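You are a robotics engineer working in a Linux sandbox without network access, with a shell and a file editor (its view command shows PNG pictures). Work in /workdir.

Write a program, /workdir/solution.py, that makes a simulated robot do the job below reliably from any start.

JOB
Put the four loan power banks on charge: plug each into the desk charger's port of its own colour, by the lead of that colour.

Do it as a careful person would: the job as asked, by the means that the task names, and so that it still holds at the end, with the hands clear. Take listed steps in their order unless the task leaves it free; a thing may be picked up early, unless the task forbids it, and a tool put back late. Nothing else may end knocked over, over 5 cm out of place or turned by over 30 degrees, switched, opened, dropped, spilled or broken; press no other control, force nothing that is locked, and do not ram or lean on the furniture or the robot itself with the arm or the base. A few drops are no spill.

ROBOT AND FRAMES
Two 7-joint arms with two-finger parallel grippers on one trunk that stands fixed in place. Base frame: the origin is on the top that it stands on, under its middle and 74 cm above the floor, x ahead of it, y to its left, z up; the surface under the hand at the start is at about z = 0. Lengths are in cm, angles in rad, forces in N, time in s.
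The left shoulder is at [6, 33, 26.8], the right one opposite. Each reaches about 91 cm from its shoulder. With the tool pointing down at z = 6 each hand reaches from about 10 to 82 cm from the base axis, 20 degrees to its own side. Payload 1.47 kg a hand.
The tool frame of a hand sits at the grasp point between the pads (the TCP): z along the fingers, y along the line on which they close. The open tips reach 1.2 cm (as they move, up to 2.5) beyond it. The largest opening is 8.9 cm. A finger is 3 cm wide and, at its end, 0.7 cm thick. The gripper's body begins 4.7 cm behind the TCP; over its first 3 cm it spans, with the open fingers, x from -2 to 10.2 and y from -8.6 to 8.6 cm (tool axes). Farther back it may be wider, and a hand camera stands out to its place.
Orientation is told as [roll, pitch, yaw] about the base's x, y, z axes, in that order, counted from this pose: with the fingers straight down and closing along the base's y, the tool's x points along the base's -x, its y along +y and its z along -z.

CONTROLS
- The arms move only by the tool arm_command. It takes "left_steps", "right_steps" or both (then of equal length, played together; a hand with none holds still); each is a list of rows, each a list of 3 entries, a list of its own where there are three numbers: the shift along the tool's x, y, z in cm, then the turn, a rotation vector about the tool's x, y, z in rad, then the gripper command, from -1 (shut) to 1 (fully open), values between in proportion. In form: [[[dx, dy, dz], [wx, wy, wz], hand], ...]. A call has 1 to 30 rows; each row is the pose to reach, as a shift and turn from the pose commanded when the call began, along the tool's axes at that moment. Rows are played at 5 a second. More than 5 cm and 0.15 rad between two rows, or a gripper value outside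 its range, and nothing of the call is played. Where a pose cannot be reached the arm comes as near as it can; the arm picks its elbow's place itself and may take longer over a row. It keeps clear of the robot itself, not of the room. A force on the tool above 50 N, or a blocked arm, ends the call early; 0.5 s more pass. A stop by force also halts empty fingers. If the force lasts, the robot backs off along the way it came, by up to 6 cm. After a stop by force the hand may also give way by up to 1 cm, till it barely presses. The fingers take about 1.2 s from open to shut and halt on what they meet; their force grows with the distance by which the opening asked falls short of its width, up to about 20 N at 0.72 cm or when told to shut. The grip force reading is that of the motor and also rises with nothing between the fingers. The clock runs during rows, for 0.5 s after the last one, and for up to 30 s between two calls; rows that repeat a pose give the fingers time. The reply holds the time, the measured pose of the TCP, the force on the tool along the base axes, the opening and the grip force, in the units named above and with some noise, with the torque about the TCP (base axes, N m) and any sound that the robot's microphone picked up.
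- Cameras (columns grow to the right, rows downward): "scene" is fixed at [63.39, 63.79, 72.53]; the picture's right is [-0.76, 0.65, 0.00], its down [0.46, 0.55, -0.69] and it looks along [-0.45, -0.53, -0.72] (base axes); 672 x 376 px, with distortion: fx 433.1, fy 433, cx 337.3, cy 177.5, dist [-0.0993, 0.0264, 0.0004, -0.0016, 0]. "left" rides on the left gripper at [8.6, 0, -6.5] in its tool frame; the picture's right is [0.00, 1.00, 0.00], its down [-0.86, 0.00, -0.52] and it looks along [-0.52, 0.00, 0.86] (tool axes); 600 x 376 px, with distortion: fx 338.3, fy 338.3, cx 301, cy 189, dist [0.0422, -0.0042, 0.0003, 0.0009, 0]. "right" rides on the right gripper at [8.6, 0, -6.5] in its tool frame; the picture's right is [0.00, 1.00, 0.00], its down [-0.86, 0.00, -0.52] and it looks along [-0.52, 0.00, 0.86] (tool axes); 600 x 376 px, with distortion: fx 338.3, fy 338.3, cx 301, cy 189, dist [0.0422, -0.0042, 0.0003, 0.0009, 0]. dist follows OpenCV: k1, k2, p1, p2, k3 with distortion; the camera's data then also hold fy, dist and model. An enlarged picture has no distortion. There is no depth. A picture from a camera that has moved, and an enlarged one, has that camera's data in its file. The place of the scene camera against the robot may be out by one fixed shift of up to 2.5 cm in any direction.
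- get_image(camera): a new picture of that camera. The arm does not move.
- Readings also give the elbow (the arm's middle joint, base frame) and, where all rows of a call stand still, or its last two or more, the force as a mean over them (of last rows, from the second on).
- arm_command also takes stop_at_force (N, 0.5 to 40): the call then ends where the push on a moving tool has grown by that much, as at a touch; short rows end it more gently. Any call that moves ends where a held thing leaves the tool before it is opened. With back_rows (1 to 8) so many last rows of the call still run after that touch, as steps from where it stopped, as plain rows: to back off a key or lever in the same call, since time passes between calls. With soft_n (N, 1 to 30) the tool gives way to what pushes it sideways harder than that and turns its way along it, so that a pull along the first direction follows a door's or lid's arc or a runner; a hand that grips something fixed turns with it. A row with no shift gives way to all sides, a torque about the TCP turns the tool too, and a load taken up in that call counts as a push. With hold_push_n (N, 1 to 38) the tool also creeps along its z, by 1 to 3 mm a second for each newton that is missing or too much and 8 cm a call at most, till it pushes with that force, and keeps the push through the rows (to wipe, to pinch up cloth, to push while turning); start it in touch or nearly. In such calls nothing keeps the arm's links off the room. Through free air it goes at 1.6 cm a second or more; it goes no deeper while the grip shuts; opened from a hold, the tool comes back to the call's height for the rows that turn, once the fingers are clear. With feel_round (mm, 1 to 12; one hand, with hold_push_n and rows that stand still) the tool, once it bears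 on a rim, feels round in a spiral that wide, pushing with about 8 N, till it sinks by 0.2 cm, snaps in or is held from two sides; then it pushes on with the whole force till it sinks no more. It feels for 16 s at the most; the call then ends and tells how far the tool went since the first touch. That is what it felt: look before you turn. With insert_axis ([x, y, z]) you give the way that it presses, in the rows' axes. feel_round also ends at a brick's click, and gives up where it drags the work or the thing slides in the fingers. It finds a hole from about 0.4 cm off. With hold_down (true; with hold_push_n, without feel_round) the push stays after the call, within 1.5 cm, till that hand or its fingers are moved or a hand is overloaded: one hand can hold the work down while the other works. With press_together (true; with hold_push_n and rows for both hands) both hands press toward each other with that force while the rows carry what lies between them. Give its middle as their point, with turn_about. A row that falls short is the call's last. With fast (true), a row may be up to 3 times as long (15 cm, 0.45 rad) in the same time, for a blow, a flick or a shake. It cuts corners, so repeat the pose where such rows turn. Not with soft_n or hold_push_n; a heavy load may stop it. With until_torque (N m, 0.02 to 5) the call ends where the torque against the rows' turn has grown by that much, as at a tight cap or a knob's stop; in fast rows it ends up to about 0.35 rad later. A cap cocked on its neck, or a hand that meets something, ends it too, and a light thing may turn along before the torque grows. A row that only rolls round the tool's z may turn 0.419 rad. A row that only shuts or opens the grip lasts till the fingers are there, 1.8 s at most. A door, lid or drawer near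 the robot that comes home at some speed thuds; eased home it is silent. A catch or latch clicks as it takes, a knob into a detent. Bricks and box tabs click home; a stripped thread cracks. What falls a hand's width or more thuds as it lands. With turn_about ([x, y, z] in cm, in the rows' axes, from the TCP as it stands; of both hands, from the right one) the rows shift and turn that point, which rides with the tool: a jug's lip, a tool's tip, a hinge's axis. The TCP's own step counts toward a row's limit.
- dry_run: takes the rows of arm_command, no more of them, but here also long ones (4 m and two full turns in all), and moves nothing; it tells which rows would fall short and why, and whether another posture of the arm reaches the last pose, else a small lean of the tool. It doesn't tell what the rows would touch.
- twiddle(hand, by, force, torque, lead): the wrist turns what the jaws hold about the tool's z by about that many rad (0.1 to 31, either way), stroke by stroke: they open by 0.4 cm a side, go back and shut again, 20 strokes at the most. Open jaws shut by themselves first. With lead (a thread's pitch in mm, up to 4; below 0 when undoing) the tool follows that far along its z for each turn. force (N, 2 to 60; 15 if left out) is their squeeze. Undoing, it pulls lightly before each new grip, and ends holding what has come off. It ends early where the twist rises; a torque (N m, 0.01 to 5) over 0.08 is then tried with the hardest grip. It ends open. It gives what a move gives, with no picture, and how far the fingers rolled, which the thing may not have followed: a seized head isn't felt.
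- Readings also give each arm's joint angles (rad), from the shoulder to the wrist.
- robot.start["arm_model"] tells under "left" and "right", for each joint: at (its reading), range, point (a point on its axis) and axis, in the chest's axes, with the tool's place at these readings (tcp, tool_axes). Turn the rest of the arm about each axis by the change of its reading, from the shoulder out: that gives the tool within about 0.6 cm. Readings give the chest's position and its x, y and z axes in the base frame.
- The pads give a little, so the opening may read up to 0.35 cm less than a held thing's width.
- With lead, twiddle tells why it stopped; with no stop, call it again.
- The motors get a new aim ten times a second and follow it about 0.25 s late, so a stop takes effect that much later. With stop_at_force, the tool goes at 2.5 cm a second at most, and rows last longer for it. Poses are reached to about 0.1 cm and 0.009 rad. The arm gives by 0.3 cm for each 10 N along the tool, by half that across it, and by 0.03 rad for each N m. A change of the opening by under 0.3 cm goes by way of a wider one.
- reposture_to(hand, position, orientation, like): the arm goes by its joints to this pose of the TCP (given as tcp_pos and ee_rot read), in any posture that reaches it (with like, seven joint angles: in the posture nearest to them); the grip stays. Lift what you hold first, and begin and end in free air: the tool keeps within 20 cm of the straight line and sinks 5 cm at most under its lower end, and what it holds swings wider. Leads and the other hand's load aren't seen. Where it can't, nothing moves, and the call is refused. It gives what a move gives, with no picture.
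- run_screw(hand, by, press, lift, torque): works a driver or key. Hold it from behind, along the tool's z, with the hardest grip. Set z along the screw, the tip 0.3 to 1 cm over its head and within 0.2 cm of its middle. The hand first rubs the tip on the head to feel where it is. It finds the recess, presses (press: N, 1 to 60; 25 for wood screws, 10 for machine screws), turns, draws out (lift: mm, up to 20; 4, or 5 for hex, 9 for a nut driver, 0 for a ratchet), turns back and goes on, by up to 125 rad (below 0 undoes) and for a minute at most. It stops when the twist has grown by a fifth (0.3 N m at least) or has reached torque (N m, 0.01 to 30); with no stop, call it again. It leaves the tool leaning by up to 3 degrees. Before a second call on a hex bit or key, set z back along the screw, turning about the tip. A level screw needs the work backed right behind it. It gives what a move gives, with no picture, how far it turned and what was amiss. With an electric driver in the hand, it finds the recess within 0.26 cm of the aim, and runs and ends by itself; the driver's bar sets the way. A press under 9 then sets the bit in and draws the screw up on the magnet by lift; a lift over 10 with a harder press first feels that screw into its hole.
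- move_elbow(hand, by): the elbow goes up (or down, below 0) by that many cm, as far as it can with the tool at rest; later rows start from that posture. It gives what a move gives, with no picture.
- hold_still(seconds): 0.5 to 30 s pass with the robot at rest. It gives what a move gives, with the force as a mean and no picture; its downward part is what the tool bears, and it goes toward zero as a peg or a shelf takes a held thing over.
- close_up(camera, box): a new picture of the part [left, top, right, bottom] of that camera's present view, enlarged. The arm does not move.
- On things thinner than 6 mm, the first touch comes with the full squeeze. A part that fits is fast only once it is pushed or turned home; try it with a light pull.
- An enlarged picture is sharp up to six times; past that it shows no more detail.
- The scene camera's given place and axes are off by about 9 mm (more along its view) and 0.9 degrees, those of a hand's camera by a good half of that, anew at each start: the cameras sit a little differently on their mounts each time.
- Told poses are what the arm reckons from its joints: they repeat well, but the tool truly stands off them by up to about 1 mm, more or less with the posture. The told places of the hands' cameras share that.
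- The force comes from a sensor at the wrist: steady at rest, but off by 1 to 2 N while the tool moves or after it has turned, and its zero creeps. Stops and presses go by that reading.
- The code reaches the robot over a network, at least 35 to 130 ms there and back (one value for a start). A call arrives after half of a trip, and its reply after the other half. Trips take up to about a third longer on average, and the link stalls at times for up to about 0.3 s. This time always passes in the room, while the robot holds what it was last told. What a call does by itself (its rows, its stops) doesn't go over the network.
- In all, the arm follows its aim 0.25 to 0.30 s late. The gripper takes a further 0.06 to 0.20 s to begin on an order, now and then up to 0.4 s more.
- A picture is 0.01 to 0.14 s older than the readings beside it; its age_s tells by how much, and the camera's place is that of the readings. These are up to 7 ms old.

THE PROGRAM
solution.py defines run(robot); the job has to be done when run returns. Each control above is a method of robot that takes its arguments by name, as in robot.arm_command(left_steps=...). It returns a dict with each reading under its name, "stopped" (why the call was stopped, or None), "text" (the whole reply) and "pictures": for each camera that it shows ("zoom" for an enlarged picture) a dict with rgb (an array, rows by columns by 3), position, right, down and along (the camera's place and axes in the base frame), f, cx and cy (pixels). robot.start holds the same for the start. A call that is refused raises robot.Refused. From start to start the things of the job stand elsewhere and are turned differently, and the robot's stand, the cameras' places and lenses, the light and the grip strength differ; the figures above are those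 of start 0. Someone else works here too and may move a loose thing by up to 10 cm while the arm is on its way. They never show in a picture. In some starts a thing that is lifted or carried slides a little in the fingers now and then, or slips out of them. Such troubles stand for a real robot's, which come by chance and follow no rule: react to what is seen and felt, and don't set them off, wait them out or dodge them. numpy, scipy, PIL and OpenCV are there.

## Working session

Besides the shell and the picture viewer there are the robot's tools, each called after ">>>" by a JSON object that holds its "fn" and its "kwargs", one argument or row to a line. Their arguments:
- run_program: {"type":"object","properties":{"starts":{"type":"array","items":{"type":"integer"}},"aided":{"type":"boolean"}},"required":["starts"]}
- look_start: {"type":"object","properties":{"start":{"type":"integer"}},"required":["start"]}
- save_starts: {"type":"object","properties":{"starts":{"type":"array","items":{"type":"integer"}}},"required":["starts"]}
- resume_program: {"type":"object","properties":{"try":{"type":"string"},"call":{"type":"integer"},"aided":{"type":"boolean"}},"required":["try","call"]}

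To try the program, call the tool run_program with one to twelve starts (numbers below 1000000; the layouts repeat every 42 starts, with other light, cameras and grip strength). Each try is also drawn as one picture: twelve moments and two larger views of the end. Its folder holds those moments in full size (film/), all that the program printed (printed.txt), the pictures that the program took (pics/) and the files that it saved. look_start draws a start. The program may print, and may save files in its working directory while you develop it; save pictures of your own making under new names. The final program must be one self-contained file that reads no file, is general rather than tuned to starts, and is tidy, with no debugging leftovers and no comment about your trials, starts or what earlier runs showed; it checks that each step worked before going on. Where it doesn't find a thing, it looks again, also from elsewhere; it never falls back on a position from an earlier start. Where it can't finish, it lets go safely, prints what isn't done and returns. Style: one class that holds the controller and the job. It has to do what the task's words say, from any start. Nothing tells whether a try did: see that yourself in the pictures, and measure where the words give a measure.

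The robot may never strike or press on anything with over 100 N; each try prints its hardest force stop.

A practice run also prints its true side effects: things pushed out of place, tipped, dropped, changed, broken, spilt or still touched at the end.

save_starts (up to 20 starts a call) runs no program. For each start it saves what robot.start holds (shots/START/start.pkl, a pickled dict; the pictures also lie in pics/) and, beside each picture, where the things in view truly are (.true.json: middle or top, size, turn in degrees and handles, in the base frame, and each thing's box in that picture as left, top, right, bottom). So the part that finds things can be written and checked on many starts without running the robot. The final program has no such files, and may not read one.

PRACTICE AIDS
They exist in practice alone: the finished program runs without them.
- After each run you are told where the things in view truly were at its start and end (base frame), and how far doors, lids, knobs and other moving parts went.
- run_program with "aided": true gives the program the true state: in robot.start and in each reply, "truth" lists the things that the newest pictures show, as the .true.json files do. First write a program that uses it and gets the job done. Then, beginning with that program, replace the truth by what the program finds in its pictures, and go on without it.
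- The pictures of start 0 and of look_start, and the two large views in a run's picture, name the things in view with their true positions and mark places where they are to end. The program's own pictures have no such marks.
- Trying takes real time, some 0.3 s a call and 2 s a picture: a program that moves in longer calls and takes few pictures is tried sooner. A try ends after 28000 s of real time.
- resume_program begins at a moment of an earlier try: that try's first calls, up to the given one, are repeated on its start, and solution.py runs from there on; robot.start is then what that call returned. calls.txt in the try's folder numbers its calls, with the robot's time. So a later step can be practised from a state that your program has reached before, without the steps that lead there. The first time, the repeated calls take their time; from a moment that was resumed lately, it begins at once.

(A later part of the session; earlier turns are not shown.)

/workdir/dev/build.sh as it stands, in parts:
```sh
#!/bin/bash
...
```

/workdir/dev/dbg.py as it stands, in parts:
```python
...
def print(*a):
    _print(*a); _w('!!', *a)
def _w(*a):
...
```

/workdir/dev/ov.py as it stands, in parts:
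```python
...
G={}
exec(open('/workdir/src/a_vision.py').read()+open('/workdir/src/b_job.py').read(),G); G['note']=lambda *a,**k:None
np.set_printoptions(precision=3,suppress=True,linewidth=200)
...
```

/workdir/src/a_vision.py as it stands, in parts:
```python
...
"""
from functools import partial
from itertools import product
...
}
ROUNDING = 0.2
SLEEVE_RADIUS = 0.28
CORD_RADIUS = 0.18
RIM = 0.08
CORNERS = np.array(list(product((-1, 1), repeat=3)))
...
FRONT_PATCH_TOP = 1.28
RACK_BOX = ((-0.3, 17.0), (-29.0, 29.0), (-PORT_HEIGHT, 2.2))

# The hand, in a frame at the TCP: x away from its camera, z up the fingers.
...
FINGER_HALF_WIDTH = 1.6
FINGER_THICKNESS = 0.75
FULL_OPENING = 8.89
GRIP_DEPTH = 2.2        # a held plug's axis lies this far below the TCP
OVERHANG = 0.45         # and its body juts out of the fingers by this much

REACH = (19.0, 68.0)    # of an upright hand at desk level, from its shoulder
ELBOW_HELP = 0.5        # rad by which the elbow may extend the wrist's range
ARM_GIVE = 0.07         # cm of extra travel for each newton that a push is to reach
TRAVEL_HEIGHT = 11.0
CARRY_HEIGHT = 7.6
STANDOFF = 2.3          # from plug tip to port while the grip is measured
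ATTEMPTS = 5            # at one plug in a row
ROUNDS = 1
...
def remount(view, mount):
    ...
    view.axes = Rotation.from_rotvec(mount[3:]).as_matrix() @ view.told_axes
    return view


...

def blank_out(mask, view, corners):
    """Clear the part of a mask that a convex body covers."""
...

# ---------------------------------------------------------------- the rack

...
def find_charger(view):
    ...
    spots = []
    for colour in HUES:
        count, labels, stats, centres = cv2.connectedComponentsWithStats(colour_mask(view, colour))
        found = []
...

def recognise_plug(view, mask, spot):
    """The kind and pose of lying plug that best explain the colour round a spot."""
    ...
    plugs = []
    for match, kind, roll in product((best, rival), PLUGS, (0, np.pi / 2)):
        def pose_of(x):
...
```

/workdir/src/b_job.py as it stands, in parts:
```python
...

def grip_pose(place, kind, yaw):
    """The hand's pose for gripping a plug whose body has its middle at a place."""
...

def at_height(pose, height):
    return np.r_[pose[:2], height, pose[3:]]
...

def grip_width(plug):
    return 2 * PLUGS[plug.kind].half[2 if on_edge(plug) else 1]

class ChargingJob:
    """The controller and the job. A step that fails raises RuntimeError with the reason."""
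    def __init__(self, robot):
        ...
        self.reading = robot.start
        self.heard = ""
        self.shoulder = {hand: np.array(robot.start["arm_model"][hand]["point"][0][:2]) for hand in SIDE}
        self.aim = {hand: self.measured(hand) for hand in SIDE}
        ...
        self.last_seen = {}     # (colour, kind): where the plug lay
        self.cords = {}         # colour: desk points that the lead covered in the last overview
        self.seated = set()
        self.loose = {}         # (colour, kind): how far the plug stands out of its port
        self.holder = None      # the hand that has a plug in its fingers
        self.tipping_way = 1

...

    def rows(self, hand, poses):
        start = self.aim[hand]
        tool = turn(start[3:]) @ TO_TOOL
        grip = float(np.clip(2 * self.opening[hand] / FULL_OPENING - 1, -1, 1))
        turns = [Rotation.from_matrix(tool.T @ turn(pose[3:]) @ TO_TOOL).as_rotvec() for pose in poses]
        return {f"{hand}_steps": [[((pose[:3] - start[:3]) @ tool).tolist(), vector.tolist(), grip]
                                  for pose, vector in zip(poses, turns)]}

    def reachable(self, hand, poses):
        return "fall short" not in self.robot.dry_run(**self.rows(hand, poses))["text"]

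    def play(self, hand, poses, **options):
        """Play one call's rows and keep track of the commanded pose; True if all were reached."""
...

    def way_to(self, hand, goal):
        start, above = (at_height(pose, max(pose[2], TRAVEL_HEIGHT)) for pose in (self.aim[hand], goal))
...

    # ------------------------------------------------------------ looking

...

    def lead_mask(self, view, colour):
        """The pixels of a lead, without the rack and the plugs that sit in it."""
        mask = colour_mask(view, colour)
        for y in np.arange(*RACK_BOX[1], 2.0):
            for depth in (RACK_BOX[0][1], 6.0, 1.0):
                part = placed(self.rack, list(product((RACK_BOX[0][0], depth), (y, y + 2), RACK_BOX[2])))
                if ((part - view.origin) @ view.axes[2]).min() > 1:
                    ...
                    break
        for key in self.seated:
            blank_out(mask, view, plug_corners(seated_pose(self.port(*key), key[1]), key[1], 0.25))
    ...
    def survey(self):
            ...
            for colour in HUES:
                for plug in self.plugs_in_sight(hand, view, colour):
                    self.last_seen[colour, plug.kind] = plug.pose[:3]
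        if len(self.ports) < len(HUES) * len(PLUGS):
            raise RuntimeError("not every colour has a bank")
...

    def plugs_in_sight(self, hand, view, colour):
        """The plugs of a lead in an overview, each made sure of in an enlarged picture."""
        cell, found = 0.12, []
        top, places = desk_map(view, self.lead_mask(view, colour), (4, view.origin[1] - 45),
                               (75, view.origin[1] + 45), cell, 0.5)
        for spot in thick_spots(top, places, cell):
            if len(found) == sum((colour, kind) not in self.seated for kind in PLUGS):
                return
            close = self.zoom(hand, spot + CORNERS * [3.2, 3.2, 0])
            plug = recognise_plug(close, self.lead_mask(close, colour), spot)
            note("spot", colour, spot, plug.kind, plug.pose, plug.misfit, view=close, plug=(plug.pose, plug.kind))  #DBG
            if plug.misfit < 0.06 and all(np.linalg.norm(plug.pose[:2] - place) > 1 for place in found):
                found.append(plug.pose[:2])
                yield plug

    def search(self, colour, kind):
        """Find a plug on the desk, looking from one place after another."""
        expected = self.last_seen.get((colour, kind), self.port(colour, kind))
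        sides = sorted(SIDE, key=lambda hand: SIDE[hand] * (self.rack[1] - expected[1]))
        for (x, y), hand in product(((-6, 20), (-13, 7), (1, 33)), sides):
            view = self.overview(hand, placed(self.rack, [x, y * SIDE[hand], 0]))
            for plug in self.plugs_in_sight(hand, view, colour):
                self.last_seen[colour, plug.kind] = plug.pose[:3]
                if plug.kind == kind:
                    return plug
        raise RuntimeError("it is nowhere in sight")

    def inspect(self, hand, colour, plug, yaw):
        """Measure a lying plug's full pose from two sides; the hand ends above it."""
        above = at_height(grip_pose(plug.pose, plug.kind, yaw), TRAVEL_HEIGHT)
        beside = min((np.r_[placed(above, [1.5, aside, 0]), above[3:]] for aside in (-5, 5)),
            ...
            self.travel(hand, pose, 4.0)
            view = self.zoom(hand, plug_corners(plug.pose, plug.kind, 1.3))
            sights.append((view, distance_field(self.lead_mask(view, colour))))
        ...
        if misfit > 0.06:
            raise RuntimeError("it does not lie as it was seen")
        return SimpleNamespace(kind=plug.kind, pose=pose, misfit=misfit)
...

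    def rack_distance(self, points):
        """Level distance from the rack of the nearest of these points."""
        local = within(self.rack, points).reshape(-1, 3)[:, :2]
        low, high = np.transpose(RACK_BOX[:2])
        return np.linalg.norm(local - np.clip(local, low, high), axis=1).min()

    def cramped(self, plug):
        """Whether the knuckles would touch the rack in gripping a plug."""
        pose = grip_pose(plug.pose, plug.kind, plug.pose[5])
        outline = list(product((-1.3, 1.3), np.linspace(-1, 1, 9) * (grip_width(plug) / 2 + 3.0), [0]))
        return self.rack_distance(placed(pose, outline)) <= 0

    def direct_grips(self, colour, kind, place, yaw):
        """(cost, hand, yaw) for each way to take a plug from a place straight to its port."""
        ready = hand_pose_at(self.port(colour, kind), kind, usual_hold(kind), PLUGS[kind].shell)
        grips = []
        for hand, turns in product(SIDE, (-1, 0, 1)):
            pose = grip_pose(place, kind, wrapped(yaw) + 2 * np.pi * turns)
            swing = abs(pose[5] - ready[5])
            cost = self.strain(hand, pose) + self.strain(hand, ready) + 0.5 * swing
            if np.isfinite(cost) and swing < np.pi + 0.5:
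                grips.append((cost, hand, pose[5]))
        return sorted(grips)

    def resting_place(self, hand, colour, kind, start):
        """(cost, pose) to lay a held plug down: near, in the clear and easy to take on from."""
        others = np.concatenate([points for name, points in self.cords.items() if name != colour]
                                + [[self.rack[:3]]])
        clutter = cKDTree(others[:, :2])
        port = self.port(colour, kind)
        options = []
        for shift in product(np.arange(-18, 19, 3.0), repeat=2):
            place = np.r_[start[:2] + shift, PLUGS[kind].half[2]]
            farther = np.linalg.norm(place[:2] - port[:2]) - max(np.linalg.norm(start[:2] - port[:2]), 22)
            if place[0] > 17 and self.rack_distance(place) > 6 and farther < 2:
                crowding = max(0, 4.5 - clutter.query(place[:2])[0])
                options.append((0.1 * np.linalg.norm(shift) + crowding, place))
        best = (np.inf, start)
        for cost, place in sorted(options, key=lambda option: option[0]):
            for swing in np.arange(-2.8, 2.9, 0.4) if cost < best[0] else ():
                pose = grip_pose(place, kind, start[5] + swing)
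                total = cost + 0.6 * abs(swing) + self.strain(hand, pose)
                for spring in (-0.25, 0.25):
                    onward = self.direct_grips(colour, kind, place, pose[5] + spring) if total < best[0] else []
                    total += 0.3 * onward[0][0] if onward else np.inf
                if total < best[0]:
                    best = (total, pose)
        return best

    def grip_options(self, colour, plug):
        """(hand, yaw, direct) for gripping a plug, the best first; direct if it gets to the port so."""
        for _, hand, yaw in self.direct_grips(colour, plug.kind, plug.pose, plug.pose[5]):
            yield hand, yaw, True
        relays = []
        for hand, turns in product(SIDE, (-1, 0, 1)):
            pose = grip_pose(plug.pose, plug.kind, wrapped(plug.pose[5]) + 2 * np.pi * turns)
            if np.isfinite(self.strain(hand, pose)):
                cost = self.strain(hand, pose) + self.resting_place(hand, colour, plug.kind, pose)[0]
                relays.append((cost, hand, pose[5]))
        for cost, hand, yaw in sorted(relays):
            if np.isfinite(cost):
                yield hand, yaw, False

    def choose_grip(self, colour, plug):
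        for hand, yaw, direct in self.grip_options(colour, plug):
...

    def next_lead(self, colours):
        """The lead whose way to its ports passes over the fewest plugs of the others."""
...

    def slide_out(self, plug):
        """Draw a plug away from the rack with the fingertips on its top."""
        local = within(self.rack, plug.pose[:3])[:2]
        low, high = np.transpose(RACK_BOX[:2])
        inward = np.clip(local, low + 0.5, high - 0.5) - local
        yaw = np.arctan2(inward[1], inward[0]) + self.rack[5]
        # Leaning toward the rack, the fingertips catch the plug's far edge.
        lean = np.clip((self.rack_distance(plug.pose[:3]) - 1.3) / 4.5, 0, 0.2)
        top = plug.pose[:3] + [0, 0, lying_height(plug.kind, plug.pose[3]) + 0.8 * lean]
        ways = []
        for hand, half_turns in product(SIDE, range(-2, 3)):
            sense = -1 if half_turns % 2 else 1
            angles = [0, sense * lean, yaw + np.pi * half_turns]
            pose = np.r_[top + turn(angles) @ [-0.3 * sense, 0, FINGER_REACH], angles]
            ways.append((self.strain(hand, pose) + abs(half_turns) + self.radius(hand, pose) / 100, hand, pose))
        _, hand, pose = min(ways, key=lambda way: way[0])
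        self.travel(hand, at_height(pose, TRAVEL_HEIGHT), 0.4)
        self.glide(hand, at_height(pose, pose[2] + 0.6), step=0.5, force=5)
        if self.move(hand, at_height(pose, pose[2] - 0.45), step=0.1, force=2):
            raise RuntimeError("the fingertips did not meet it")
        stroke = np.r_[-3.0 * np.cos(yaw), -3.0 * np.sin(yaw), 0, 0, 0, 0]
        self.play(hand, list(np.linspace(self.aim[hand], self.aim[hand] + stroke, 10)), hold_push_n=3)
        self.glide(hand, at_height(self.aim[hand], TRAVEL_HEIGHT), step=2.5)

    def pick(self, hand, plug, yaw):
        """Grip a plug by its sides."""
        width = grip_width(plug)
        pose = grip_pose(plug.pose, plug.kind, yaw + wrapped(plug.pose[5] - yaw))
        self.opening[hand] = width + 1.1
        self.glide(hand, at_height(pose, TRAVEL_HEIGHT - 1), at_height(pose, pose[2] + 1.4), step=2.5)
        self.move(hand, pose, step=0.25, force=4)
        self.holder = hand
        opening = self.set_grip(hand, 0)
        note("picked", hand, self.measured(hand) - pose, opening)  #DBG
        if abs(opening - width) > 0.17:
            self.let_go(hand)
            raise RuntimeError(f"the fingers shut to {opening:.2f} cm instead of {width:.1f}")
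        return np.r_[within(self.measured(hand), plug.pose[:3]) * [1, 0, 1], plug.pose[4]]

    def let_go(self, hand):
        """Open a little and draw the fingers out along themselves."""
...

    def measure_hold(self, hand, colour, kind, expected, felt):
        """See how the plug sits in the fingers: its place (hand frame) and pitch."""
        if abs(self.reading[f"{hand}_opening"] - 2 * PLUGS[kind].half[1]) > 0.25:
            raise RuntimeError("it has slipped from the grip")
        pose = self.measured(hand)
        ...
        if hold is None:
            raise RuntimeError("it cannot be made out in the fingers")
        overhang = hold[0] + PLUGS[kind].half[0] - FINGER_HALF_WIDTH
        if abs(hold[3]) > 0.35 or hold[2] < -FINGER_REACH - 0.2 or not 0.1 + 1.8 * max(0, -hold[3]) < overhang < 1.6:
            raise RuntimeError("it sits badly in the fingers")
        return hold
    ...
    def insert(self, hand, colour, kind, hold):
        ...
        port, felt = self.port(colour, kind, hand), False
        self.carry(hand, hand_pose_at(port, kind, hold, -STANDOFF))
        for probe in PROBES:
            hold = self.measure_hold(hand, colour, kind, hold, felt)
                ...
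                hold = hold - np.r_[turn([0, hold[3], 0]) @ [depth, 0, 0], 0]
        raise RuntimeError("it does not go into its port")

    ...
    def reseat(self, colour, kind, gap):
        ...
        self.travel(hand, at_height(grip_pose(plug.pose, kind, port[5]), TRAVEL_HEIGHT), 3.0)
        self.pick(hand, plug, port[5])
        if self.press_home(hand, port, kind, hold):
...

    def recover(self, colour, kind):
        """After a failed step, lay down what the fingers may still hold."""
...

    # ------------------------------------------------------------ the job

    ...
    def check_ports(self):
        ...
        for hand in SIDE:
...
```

```bash
cd /workdir && python3 - <<'E'
def sub(s,a,b,new):
    i=s.index(a); j=s.index(b,i)
    return s[:i]+new+s[j:]
def rep(s,a,b):
    assert s.count(a)==1,(a,s.count(a))
    return s.replace(a,b)
s=open('src/a_vision.py').read()
s=rep(s,"RACK_BOX = ((-0.3, 17.0), (-29.0, 29.0), (-PORT_HEIGHT, 2.2))\n",
'''RACK_PLAN = ((0.0, 16.0), (-29.4, 29.4))
PAINTED_BOX = ((-0.15, 16.0), (-27.5, 27.5), (-1.35, 1.75))
# Front, half width and top of the charger, the row of banks, the base and the clamps.
RACK_BLOCKS = ((0.0, 7.6, 1.6), (0.0, 27.3, 1.2), (0.5, 29.4, -1.2), (6.0, 28.8, 1.9))
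''')
s=rep(s,"CORD_RADIUS = 0.18\n","LEAD_SPAN = 30.0        # how far apart a lead's plugs get without a pull on the cord\n")
s=rep(s,"FINGER_THICKNESS = 0.75\n",'''# Heights above the fingertips, and how thick a finger with its linkage is there.
FINGER_PROFILE = ((0.0, 1.0, 4.5, 5.3, 5.8, 7.1), (0.75, 1.4, 1.4, 2.15, 2.85, 5.2))
''')
s=rep(s,"REACH = (19.0, 68.0)","""# Grips, as shifts along a plug: the one for plugging in, then by its nose, its rear, its sleeve.
GRIP_SHIFTS = (0.0, 2.2, -1.25, -2.4)

REACH = (19.0, 68.0)""")
s=rep(s,"TRAVEL_HEIGHT = 11.0\nCARRY_HEIGHT = 7.6\n","SWING_HEIGHT = 16.0\nHOVER_HEIGHT = 11.0\nCARRY_HEIGHT = 8.8\n")
s=rep(s,"ATTEMPTS = 5            # at one plug in a row","ATTEMPTS = 10           # at one lead in a row")
s=s.replace("by this much\n\n# Grips","by this much\n# Grips")
open('src/a_vision.py','w').write(s)

s=open('src/b_job.py').read()
s=s.replace("TRAVEL_HEIGHT","HOVER_HEIGHT")
s=sub(s,"def grip_pose(","def at_height",'''def grip_pose(place, kind, yaw, shift=0.0):
    """The hand's pose for gripping a plug whose body has its middle at a place."""
    pose = np.r_[place[:3] + turn([0, 0, yaw]) @ ([shift, 0, 0] - usual_hold(kind)[:3]), 0, 0, yaw]
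    pose[2] = max(pose[2], FINGER_REACH + 0.09)
    return pose


''')
s=sub(s,"def grip_width(","class ChargingJob",'''def grip_width(plug, shift):
    if shift == min(GRIP_SHIFTS):
        return 2 * SLEEVE_RADIUS
    return 2 * PLUGS[plug.kind].half[2 if on_edge(plug) else 1]


''')
s=rep(s,'''        self.holder = None      # the hand that has a plug in its fingers
''','''        self.misses = Counter() # (colour, kind): failed grips since the last good one
        self.held = None        # (hand, colour, kind) while a plug is in the fingers
''')
s=rep(s,"        self.cords = {}         # colour: desk points that the lead covered in the last overview\n","        self.cords = None       # desk points that leads covered in the last overview\n")
s=sub(s,"    def rows(","    def reachable",'''    def rows(self, hand, poses):
        start, rows = self.aim[hand], []
        tool = turn(start[3:]) @ TO_TOOL
        grip = float(np.clip(2 * self.opening[hand] / FULL_OPENING - 1, -1, 1))
        for pose in poses:
            vector = Rotation.from_matrix(tool.T @ turn(pose[3:]) @ TO_TOOL).as_rotvec()
            if abs(pose[5] - start[5]) > np.pi:
                vector -= 2 * np.pi * unit(vector)
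            rows.append([((pose[:3] - start[:3]) @ tool).tolist(), vector.tolist(), grip])
        return {f"{hand}_steps": rows}

''')
s=sub(s,"    def way_to(","    # ------------------------------------------------------------ looking",'''    def swing(self, hand, goal):
        """Take the empty hand high over the desk to a pose, the elbow as upright as it can be."""
        if self.aim[hand][2] < SWING_HEIGHT - 1:
            self.glide(hand, at_height(self.aim[hand], SWING_HEIGHT), step=2.5)
        bearing = self.bearing(hand, goal)
        wrist = np.clip(SIDE[hand] * (goal[5] - bearing) - np.pi, -3, 3)
        self.reading = self.robot.reposture_to(
            hand=hand, position=goal[:3].tolist(), orientation=wrapped(goal[3:]).tolist(),
            like=[float(-SIDE[hand] * bearing), -0.3, 0, 2.2, 0, 1.2, float(wrist)])
        self.aim[hand] = self.measured(hand)
        if self.reading["stopped"]:
            raise RuntimeError(f"the {hand} arm did not get through: {self.reading['stopped']}")

    def park(self, hand):
        rest = np.r_[self.shoulder[hand] + [24, 11 * SIDE[hand]], 32, 0, 0, 0.7 * SIDE[hand]]
        if np.abs(self.aim[hand] - rest).max() > 0.5:
            self.swing(hand, rest)

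    def travel(self, hand, goal, opening):
        """Park the other hand, then swing this one to a pose and set its fingers."""
        self.park(OTHER[hand])
        if np.abs((self.aim[hand] - goal) * [1, 1, 1, 10, 10, 10]).max() > 0.3:
            self.swing(hand, at_height(goal, max(goal[2], SWING_HEIGHT)))
        if goal[2] < SWING_HEIGHT or opening != self.opening[hand]:
            self.opening[hand] = opening
            self.glide(hand, goal)

''')
s=sub(s,"    def lead_mask(","        for key in self.seated:",'''    def lead_mask(self, view, colour):
        """The pixels of a lead, without the rack and the plugs that sit in it."""
        mask = colour_mask(view, colour)
        box = placed(self.rack, list(product(*(np.linspace(*span, 8) for span in PAINTED_BOX))))
        blank_out(mask, view, box)
''')
s=sub(s,"        for colour in HUES:\n            rows, columns = np.nonzero(self.lead_mask","        return view",'''        rows, columns = np.nonzero(sum(self.lead_mask(view, colour) for colour in HUES))
        self.cords = on_level(view, np.c_[columns, rows], 0.3) if len(rows) else np.empty((0, 3))
''')
s=sub(s,"    def plugs_in_sight(","    def inspect(",'''    def plugs_in_sight(self, hand, view, colour):
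        """The unplugged plugs of a lead in an overview, each made sure of in an enlarged picture."""
        cell, found = 0.12, {}
        wanted = [kind for kind in PLUGS if (colour, kind) not in self.seated]
        top, places = desk_map(view, self.lead_mask(view, colour), (4, view.origin[1] - 45),
                               (75, view.origin[1] + 45), cell, 0.5)
        for spot in thick_spots(top, places, cell):
            close = self.zoom(hand, spot + CORNERS * [3.2, 3.2, 0])
            plug = recognise_plug(close, self.lead_mask(close, colour), spot, wanted)
            note("spot", colour, spot, plug.kind, plug.pose, plug.misfit, view=close, plug=(plug.pose, plug.kind))  #DBG
            if plug.misfit < (found[plug.kind].misfit if plug.kind in found else 0.065):
                found[plug.kind] = plug
                self.last_seen[colour, plug.kind] = plug.pose[:3]
            if sum(plug.misfit < 0.04 for plug in found.values()) == len(wanted):
                break
        return found

    def search(self, colour):
        """Find a lead's unplugged plugs, by kind, looking from one place after another."""
        key = next(key for key in self.missing() if key[0] == colour)
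        expected = self.last_seen.get(key, self.port(*key))
        sides = sorted(SIDE, key=lambda hand: SIDE[hand] * (self.rack[1] - expected[1]))
        for (x, y), hand in product(((-6, 20), (-13, 7), (1, 33), (1, 7)), sides):
            view = self.overview(hand, placed(self.rack, [x, y * SIDE[hand], 0]))
            found = self.plugs_in_sight(hand, view, colour)
            if found:
                return found
        raise RuntimeError("no loose plug is in sight")

''')
s=sub(s,"    def inspect(","            view = self.zoom(hand, plug_corners(plug.pose",'''    def inspect(self, hand, colour, plug):
        """Measure a lying plug's full pose from above it and from the side."""
        above = at_height(self.aim[hand], HOVER_HEIGHT)
        beside = min((np.r_[placed(above, [0, aside, 3]), above[3:]] for aside in (-5, 5)),
                     key=lambda pose: self.strain(hand, pose))
        sights = []
        for pose in (beside, above) if self.reachable(hand, [beside, above]) else (above,):
            self.glide(hand, pose)
''')
s=sub(s,"    def rack_distance(","    def direct_grips",'''    def rack_distance(self, points):
        """Level distance from the rack of the nearest of these points."""
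        local = within(self.rack, points).reshape(-1, 3)[:, :2]
        return np.linalg.norm(local - np.clip(local, *np.transpose(RACK_PLAN)), axis=1).min()

    def fits(self, pose, opening):
        """Whether the fingers keep off the rack and the plugs that sit in it."""
        rims = [np.linspace((front, side * half, top), end, 60) for front, half, top in RACK_BLOCKS
                for side in (-1, 1) for end in ((front, 0, top), (RACK_PLAN[0][1], side * half, top))]
        points = [placed(self.rack, np.concatenate(rims))]
        for colour, kind in self.seated:
            top = list(product((-1, 0, 1), (-1, 1), [1])) + [(-2, 0, 1)]
            points.append(placed(seated_pose(self.port(colour, kind), kind), top * PLUGS[kind].half))
        x, y, z = within(pose, np.concatenate(points)).T
        half_span = opening / 2 + np.interp(z + FINGER_REACH, *FINGER_PROFILE)
        return np.maximum(np.abs(x) - FINGER_HALF_WIDTH, np.abs(y) - half_span).min() > 0.2

    def trail(self, colour, kind, place):
        """The way along which a plug at a place is dragged while its mate goes to its port."""
        toward = placed(self.port(colour, MATE[kind]), [-10, 0, -PORT_HEIGHT]) - place
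        return np.linspace(place, place + unit(toward) * max(0, np.linalg.norm(toward) - LEAD_SPAN), 10)

    def drag_length(self, colour, kind, place):
        return np.linalg.norm(self.trail(colour, kind, place)[-1] - place)

    def dragged_to_rack(self, colour, kind, place):
        return self.drag_length(colour, kind, place) > 2 and self.rack_distance(self.trail(colour, kind, place)) < 7

''')
s=sub(s,"    def resting_place(","    def next_lead",'''    def resting_place(self, hand, colour, kind, start):
        """(cost, pose) to lay a held plug down: near, in the clear and easy to take on from."""
        clutter = cKDTree(np.r_[self.cords, [self.rack[:3]]][:, :2])
        mate_is_in = (colour, MATE[kind]) in self.seated
        mate = self.port(colour, MATE[kind]) if mate_is_in else self.last_seen.get((colour, MATE[kind]), start)
        options = []
        for x, y in product(np.arange(18, self.rack[0] - 6, 2.5), np.arange(-24, 25, 3.0)):
            place = np.array([x, start[1] + y, PLUGS[kind].half[2]])
            stretched = np.linalg.norm(place[:2] - mate[:2]) > LEAD_SPAN - 2
            if not stretched and (mate_is_in or not self.dragged_to_rack(colour, kind, place + [3, 0, 0])):
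                crowding = max(0, 4.5 - clutter.query(place[:2])[0])
                options.append((0.1 * np.linalg.norm(place[:2] - start[:2]) + crowding, place))
        best = (np.inf, start)
        for cost, place in sorted(options, key=lambda option: option[0]):
            for swing in np.arange(-2.8, 2.9, 0.4) if cost < best[0] else ():
                pose = grip_pose(place, kind, start[5] + swing)
                total = cost + 0.6 * abs(swing) + self.strain(hand, pose)
                for spring in (-0.3, 0.3):
                    onward = self.direct_grips(colour, kind, place, pose[5] + spring) if total < best[0] else []
                    total += 0.3 * onward[0][0] if onward else np.inf
                if total < best[0]:
                    best = (total, pose)
        return best

    def grip_options(self, colour, plug, plugging):
        """(hand, yaw, shift, direct) for gripping a plug, the best first; direct if it goes in so."""
        for shift in np.roll(GRIP_SHIFTS, -(self.misses[colour, plug.kind] // 2)):
            opening = grip_width(plug, shift) + GRIP_PLAY
            if not self.fits(grip_pose(plug.pose, plug.kind, plug.pose[5], shift), opening):
                continue
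            if plugging and not shift:
                for _, hand, yaw in self.direct_grips(colour, plug.kind, plug.pose, plug.pose[5]):
                    yield hand, yaw, shift, True
            relays = []
            for hand, turns in product(SIDE, (-1, 0, 1)):
                pose = grip_pose(plug.pose, plug.kind, wrapped(plug.pose[5]) + 2 * np.pi * turns, shift)
                if np.isfinite(self.strain(hand, pose)):
                    cost = self.strain(hand, pose) + self.resting_place(hand, colour, plug.kind, pose)[0]
                    relays.append((cost, hand, pose[5]))
            for cost, hand, yaw in sorted(relays):
                if np.isfinite(cost):
                    yield hand, yaw, shift, False

    def approach(self, colour, plug, plugging):
        """Bring a hand over a plug for the best grip in reach: (hand, shift, direct), or None."""
        for hand, yaw, shift, direct in self.grip_options(colour, plug, plugging):
            way = [grip_pose(plug.pose, plug.kind, yaw, shift)]
            if direct:
                port = self.port(colour, plug.kind)
                way += self.carrying_route(hand, way[0], hand_pose_at(port, plug.kind, usual_hold(plug.kind), 0))
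            try:
                self.travel(hand, at_height(way[0], SWING_HEIGHT), self.opening[hand])
            except self.robot.Refused:
                note("unreachable (refused)", hand, yaw)  #DBG
                continue
            self.opening[hand] = 4.0
            if self.reachable(hand, way):
                note("grip", colour, plug.kind, hand, yaw, shift, direct)  #DBG
                return hand, shift, direct
            note("unreachable", hand, yaw)  #DBG
        return None

''')
s=sub(s,"    def slide_out(","    def measure_hold",'''    def slide_out(self, plug):
        """Draw a plug away from the rack with the fingertips on its top."""
        x, y, _ = within(self.rack, plug.pose[:3])
        yaw = self.rack[5] + (0 if x < 0.5 else -np.sign(y) * np.pi / 2)
        top = np.r_[plug.pose[:2], 2 * plug.pose[2] + FINGER_REACH, 0, 0, yaw]
        for ahead, aside in product(np.arange(1.2, -2, -0.2), (0, -0.8, 0.8, -1.5, 1.5)):
            pose = np.r_[placed(top, [ahead, aside, 0]), top[3:]]
            if self.fits(pose, 0.4):
                break
        else:
            raise RuntimeError("the fingers cannot get at the plug")
        hand, pose = min(product(SIDE, pose + np.outer([0, 1, -1], [0, 0, 0, 0, 0, np.pi])),
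                         key=lambda way: self.strain(*way) + self.radius(*way) / 100)
        self.travel(hand, at_height(pose, HOVER_HEIGHT), 0.4)
        self.glide(hand, at_height(pose, pose[2] + 0.6), step=0.5, force=5)
        if self.move(hand, at_height(pose, pose[2] - 0.45), step=0.1, force=2):
            raise RuntimeError("the fingertips did not meet the plug")
        # The plug follows for less than half of the stroke.
        end = np.r_[pose[:3] - turn([0, 0, yaw]) @ [max(1.5, 3 + 1.6 * ahead), 0, 0], pose[3:]]
        self.play(hand, list(np.linspace(self.aim[hand], at_height(end, self.aim[hand][2]), 14)), hold_push_n=3)

    def pick(self, hand, colour, plug, shift=0.0):
        """Grip the plug under the hand by its sides; gives the hold that is to be expected."""
        width, yaw = grip_width(plug, shift), self.aim[hand][5]
        pose = grip_pose(plug.pose, plug.kind, yaw + wrapped(plug.pose[5] - yaw), shift)
        self.opening[hand] = width + GRIP_PLAY
        self.glide(hand, at_height(pose, HOVER_HEIGHT - 1), at_height(pose, pose[2] + 1.6), step=2.5)
        self.move(hand, pose, step=0.25, force=4)
        self.held = hand, colour, plug.kind
        opening = self.set_grip(hand, 0)
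        note("picked", hand, self.measured(hand) - pose, opening)  #DBG
        if abs(opening - width) > 0.2:
            self.misses[colour, plug.kind] += 1
            self.let_go(hand)
            raise RuntimeError(f"the fingers shut to {opening:.2f} cm instead of {width:.1f}")
        self.misses[colour, plug.kind] = 0
        return np.r_[within(self.measured(hand), plug.pose[:3]) * [1, 0, 1], plug.pose[4]]

    def let_go(self, hand):
        """Open a little and draw the fingers out along themselves."""
        self.set_grip(hand, self.reading[f"{hand}_opening"] + 0.8)
        self.held = None
        pose = self.aim[hand]
        clear = np.r_[placed(pose, [-0.2, 0, 2.5]), pose[3:]]
        self.glide(hand, clear, at_height(clear, SWING_HEIGHT), step=2)

    def lifted(self, pose):
        """Waypoints that raise a held plug and take it away from the rack."""
        up = at_height(pose, max(CARRY_HEIGHT, pose[2]))
        return up, up - np.r_[turn(self.rack[3:])[:, 0], 0, 0, 0] * max(0, within(self.rack, up[:3])[0] + 6)

    def lay_down(self, hand, colour, kind, roll=0.0):
        """Lay the held plug down in a free place; with a roll, one on its edge tips over flat."""
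        cost, pose = self.resting_place(hand, colour, kind, self.aim[hand])
        up, back = self.lifted(self.aim[hand])
        above = at_height(pose, CARRY_HEIGHT) if np.isfinite(cost) else back
        low = np.r_[above[:2], 0.9 + 1.3 * abs(np.sin(roll)), roll, 0, above[5]]
        low[:3] = placed(low, [0, 0, FINGER_REACH])
        note("lay down", cost, pose, roll)  #DBG
        self.glide(hand, up, *self.route(hand, back, above), at_height(low, low[2] + 0.6), step=2)
        self.move(hand, at_height(low, low[2] - 0.85), step=0.2, force=3)
        self.last_seen[colour, kind] = above[:3]
        self.let_go(hand)

    def carrying_route(self, hand, start, goal):
        """Waypoints that take a held plug low over the desk, round the hanging cords, to a pose."""
        up, back = self.lifted(start)
        (x, first, _), (_, last, _) = within(self.rack, [back[:3], goal[:3]])
        via = []
        if abs(last - first) > 22:
            via = placed(self.rack, [(min(x, -16), 0.7 * first + 0.3 * last, 0), (-14, last, 0)])[:, :2]
        return [up, *self.route(hand, back, at_height(goal, CARRY_HEIGHT), via), goal]

''')
s=rep(s,"        self.carry(hand, hand_pose_at(port, kind, hold, -STANDOFF))\n","        self.glide(hand, *self.carrying_route(hand, self.aim[hand], hand_pose_at(port, kind, hold, -STANDOFF)),\n                   step=2.5)\n")
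s=rep(s,"self.pick(hand, plug, port[5])","self.pick(hand, colour, plug)")
s=sub(s,"    def recover(","    # ------------------------------------------------------------ the job",'''    def recover(self):
        """After a failed step, lay down what the fingers may still hold."""
        if self.held and self.reading[f"{self.held[0]}_opening"] > 0.15:
            try:
                self.lay_down(*self.held)
            except RuntimeError as reason:
                print(f"laying the plug down: {reason}")
        if self.held:
            self.let_go(self.held[0])

    def attempt(self, colour):
        """One go at a lead: a plug into its port, or to where the next go has it easier."""
        for kind in PLUGS:
            if (colour, kind) in self.loose:
                self.reseat(colour, kind, self.loose.pop((colour, kind)))
                self.seated.add((colour, kind))
                return
        # The plug that would be dragged the farther goes in first. If that would still
        # drag its mate up to the rack, the mate is laid out in the open beforehand.
        plug, *mates = sorted(self.search(colour).values(),
                              key=lambda plug: -self.drag_length(colour, plug.kind, plug.pose[:3]))
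        staging = bool(mates) and self.dragged_to_rack(colour, mates[0].kind, mates[0].pose[:3])
        plug = mates[0] if staging else plug
        grip = self.approach(colour, plug, not staging and not on_edge(plug))
        if not grip:
            if self.rack_distance(plug.pose[:3]) > 5:
                raise RuntimeError("neither hand reaches the plug")
            note("slide out")  #DBG
            self.slide_out(plug)
            return
        hand, shift, direct = grip
        plug = self.inspect(hand, colour, plug)
        hold = self.pick(hand, colour, plug, shift)
        if direct:
            self.insert(hand, colour, plug.kind, hold)
            self.seated.add((colour, plug.kind))
        elif on_edge(plug):
            self.tipping_way *= -1
            self.lay_down(hand, colour, plug.kind, 0.75 * self.tipping_way)
        else:
            self.lay_down(hand, colour, plug.kind)

    def connect(self, colour):
        """Plug in both ends of a lead."""
        for _ in range(ATTEMPTS):
            if all((colour, kind) in self.seated for kind in PLUGS):
                return
            try:
                self.attempt(colour)
            except (RuntimeError, self.robot.Refused) as reason:
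                print(f"{colour} lead: {reason}")
                self.recover()

''')
s=rep(s,'''                for kind in PLUGS:
                    if (colour, kind) not in self.seated:
                        self.plug_in(colour, kind)
''','''                self.connect(colour)
''')
s=rep(s,'''                for plug in self.plugs_in_sight(hand, view, colour):
                    self.last_seen[colour, plug.kind] = plug.pose[:3]
''','''                self.plugs_in_sight(hand, view, colour)
''')
s=s.replace('"it does not lie','"the plug does not lie').replace('"it has slipped','"the plug has slipped').replace('"it cannot be','"the plug cannot be').replace('"it sits badly','"the plug sits badly').replace('"it does not go','"the plug does not go')
open('src/b_job.py','w').write(s)

s=open('src/a_vision.py').read()
s=rep(s,"from functools","from collections import Counter\nfrom functools")
s=rep(s,"ROUNDING = 0.2\n",'MATE = {"wide": "small", "small": "wide"}\nROUNDING = 0.2\n')
s=rep(s,"GRIP_DEPTH =","GRIP_PLAY = 1.1         # the fingers come down this much wider than a plug\nGRIP_DEPTH =")
s=rep(s,"def recognise_plug(view, mask, spot):","def recognise_plug(view, mask, spot, kinds):")
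s=rep(s,"product((best, rival), PLUGS,","product((best, rival), kinds,")
s=sub(s,"def blank_out(","# ---------------------------------------------------------------- the rack",'''def blank_out(mask, view, points):
    """Clear the part of a mask that the convex hull of some points covers."""
    pixels = project(view, points[(points - view.origin) @ view.axes[2] > 1])
    if len(pixels):
        cv2.fillConvexPoly(mask, cv2.convexHull(np.round(pixels).astype(np.int32)), 0)


''')
open('src/a_vision.py','w').write(s)
E
cat > /tmp/t.py <<'E'
import sys; sys.path.insert(0,'/workdir/dev')
from ov import *
L=load('14.3'); J=G['ChargingJob'].__new__(G['ChargingJob']); J.rack=np.array([42.48,0.03,4.15,0,0,0.003]); J.seated=set()
ims=[]
for n in (187,193,199,202):
    p=dict(list(L['calls'][n-1][2]['pictures'].values())[0]); im=pic(L,n); p['rgb']=im[...,::-1]
    m=np.array([0.327,0.58,0.301,-0.007,-0.004,0]) if n!=202 else np.array([-0.032,-0.146,-0.317,-0.004,0.01,-0.01])
    v=G['make_view'](p,m,(0.02,-0.06))
    k=np.ones(im.shape[:2],np.uint8); G['blank_out'](k,v,G['placed'](J.rack,list(G['product'](*(np.linspace(*s,8) for s in G['PAINTED_BOX'])))))
    im[k==0]//=3
    im[sum(J.lead_mask(v,c) for c in G['HUES'])>0]=255; ims.append(im)
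for N in L['notes']:
    if N['n'] in (218,93,95,131,133):
        v,im=view_of(L,N)
        k=np.ones(im.shape[:2],np.uint8); G['blank_out'](k,v,G['placed'](J.rack,list(G['product'](*(np.linspace(*s,8) for s in G['PAINTED_BOX'])))))
        im[k==0]//=3; ims.append(im)
mont(ims[:6],3,'/workdir/v/t.png',0.8)
E
python3 /tmp/t.py
```

```text
(no output)
```

View /workdir/v/t.png

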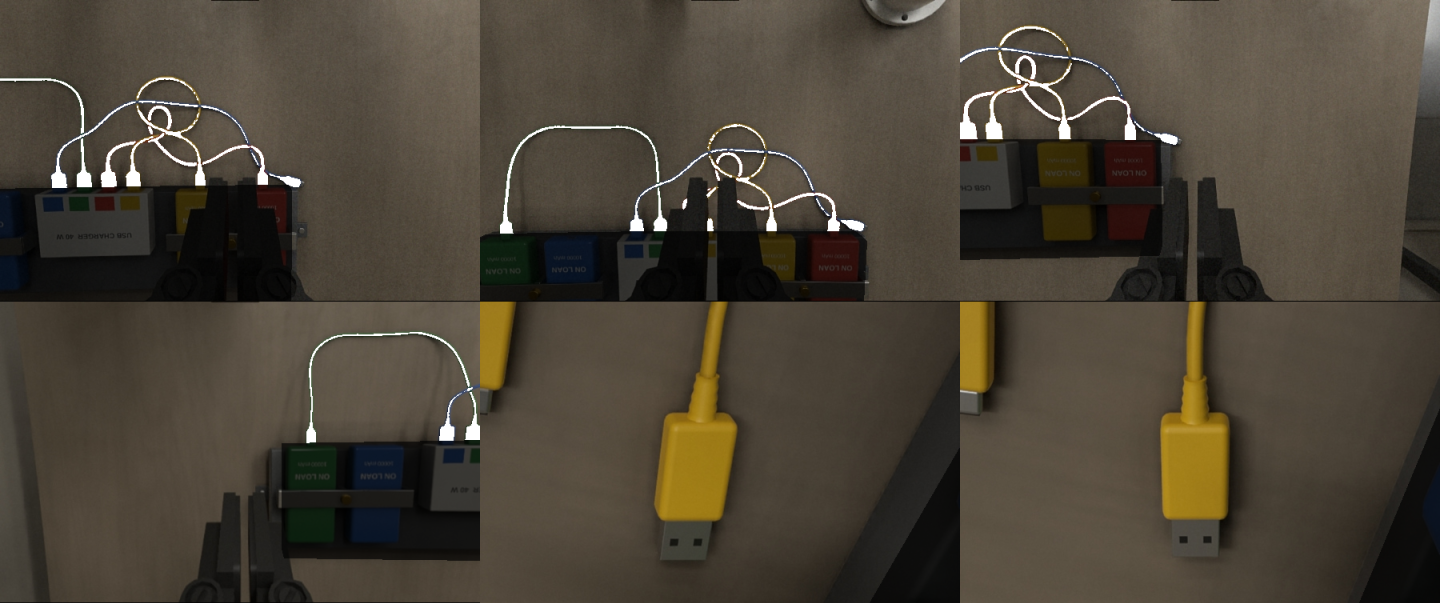

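```bash
cd /workdir && cat > dev/ed.py <<'E'
class F:
    def __init__(s,p): s.p='/workdir/src/'+p; s.s=open(s.p).read()
    def sub(s,a,b,new):
        i=s.s.index(a); j=s.s.index(b,i) if b else len(s.s); s.s=s.s[:i]+new+s.s[j:]; s.save()
    def rep(s,a,b,n=1):
        assert s.s.count(a)==n,(a,s.s.count(a)); s.s=s.s.replace(a,b); s.save()
    def save(s): open(s.p,'w').write(s.s)
A=F('a_vision.py'); B=F('b_job.py')
E
PYTHONPATH=dev python3 - <<'E'
from ed import *
B.rep('''        self.heard = ""
        for force in (18, 26):''','''        self.heard = self.heard.replace("snap", "")
        for force in (18, 26):''')
B.rep('''            try:
                self.attempt(colour)''','''            try:
                if "pop" in self.heard:
                    self.check_ports()
                self.attempt(colour)''')
B.rep('''sits flush in its port."""
''','''sits flush in its port."""
        self.heard = ""
''')
E
sed -i "s/^    _print(\*a); _w('!!', \*a)/    _w('!!', *a)\n    if 'Traceback' in str(a[0]) or 'not done' in str(a[0]): _print(*a)/" dev/dbg.py
dev/build.sh; python3 -m pyflakes solution.py 2>/dev/null | head
```

```text
(no output)
```

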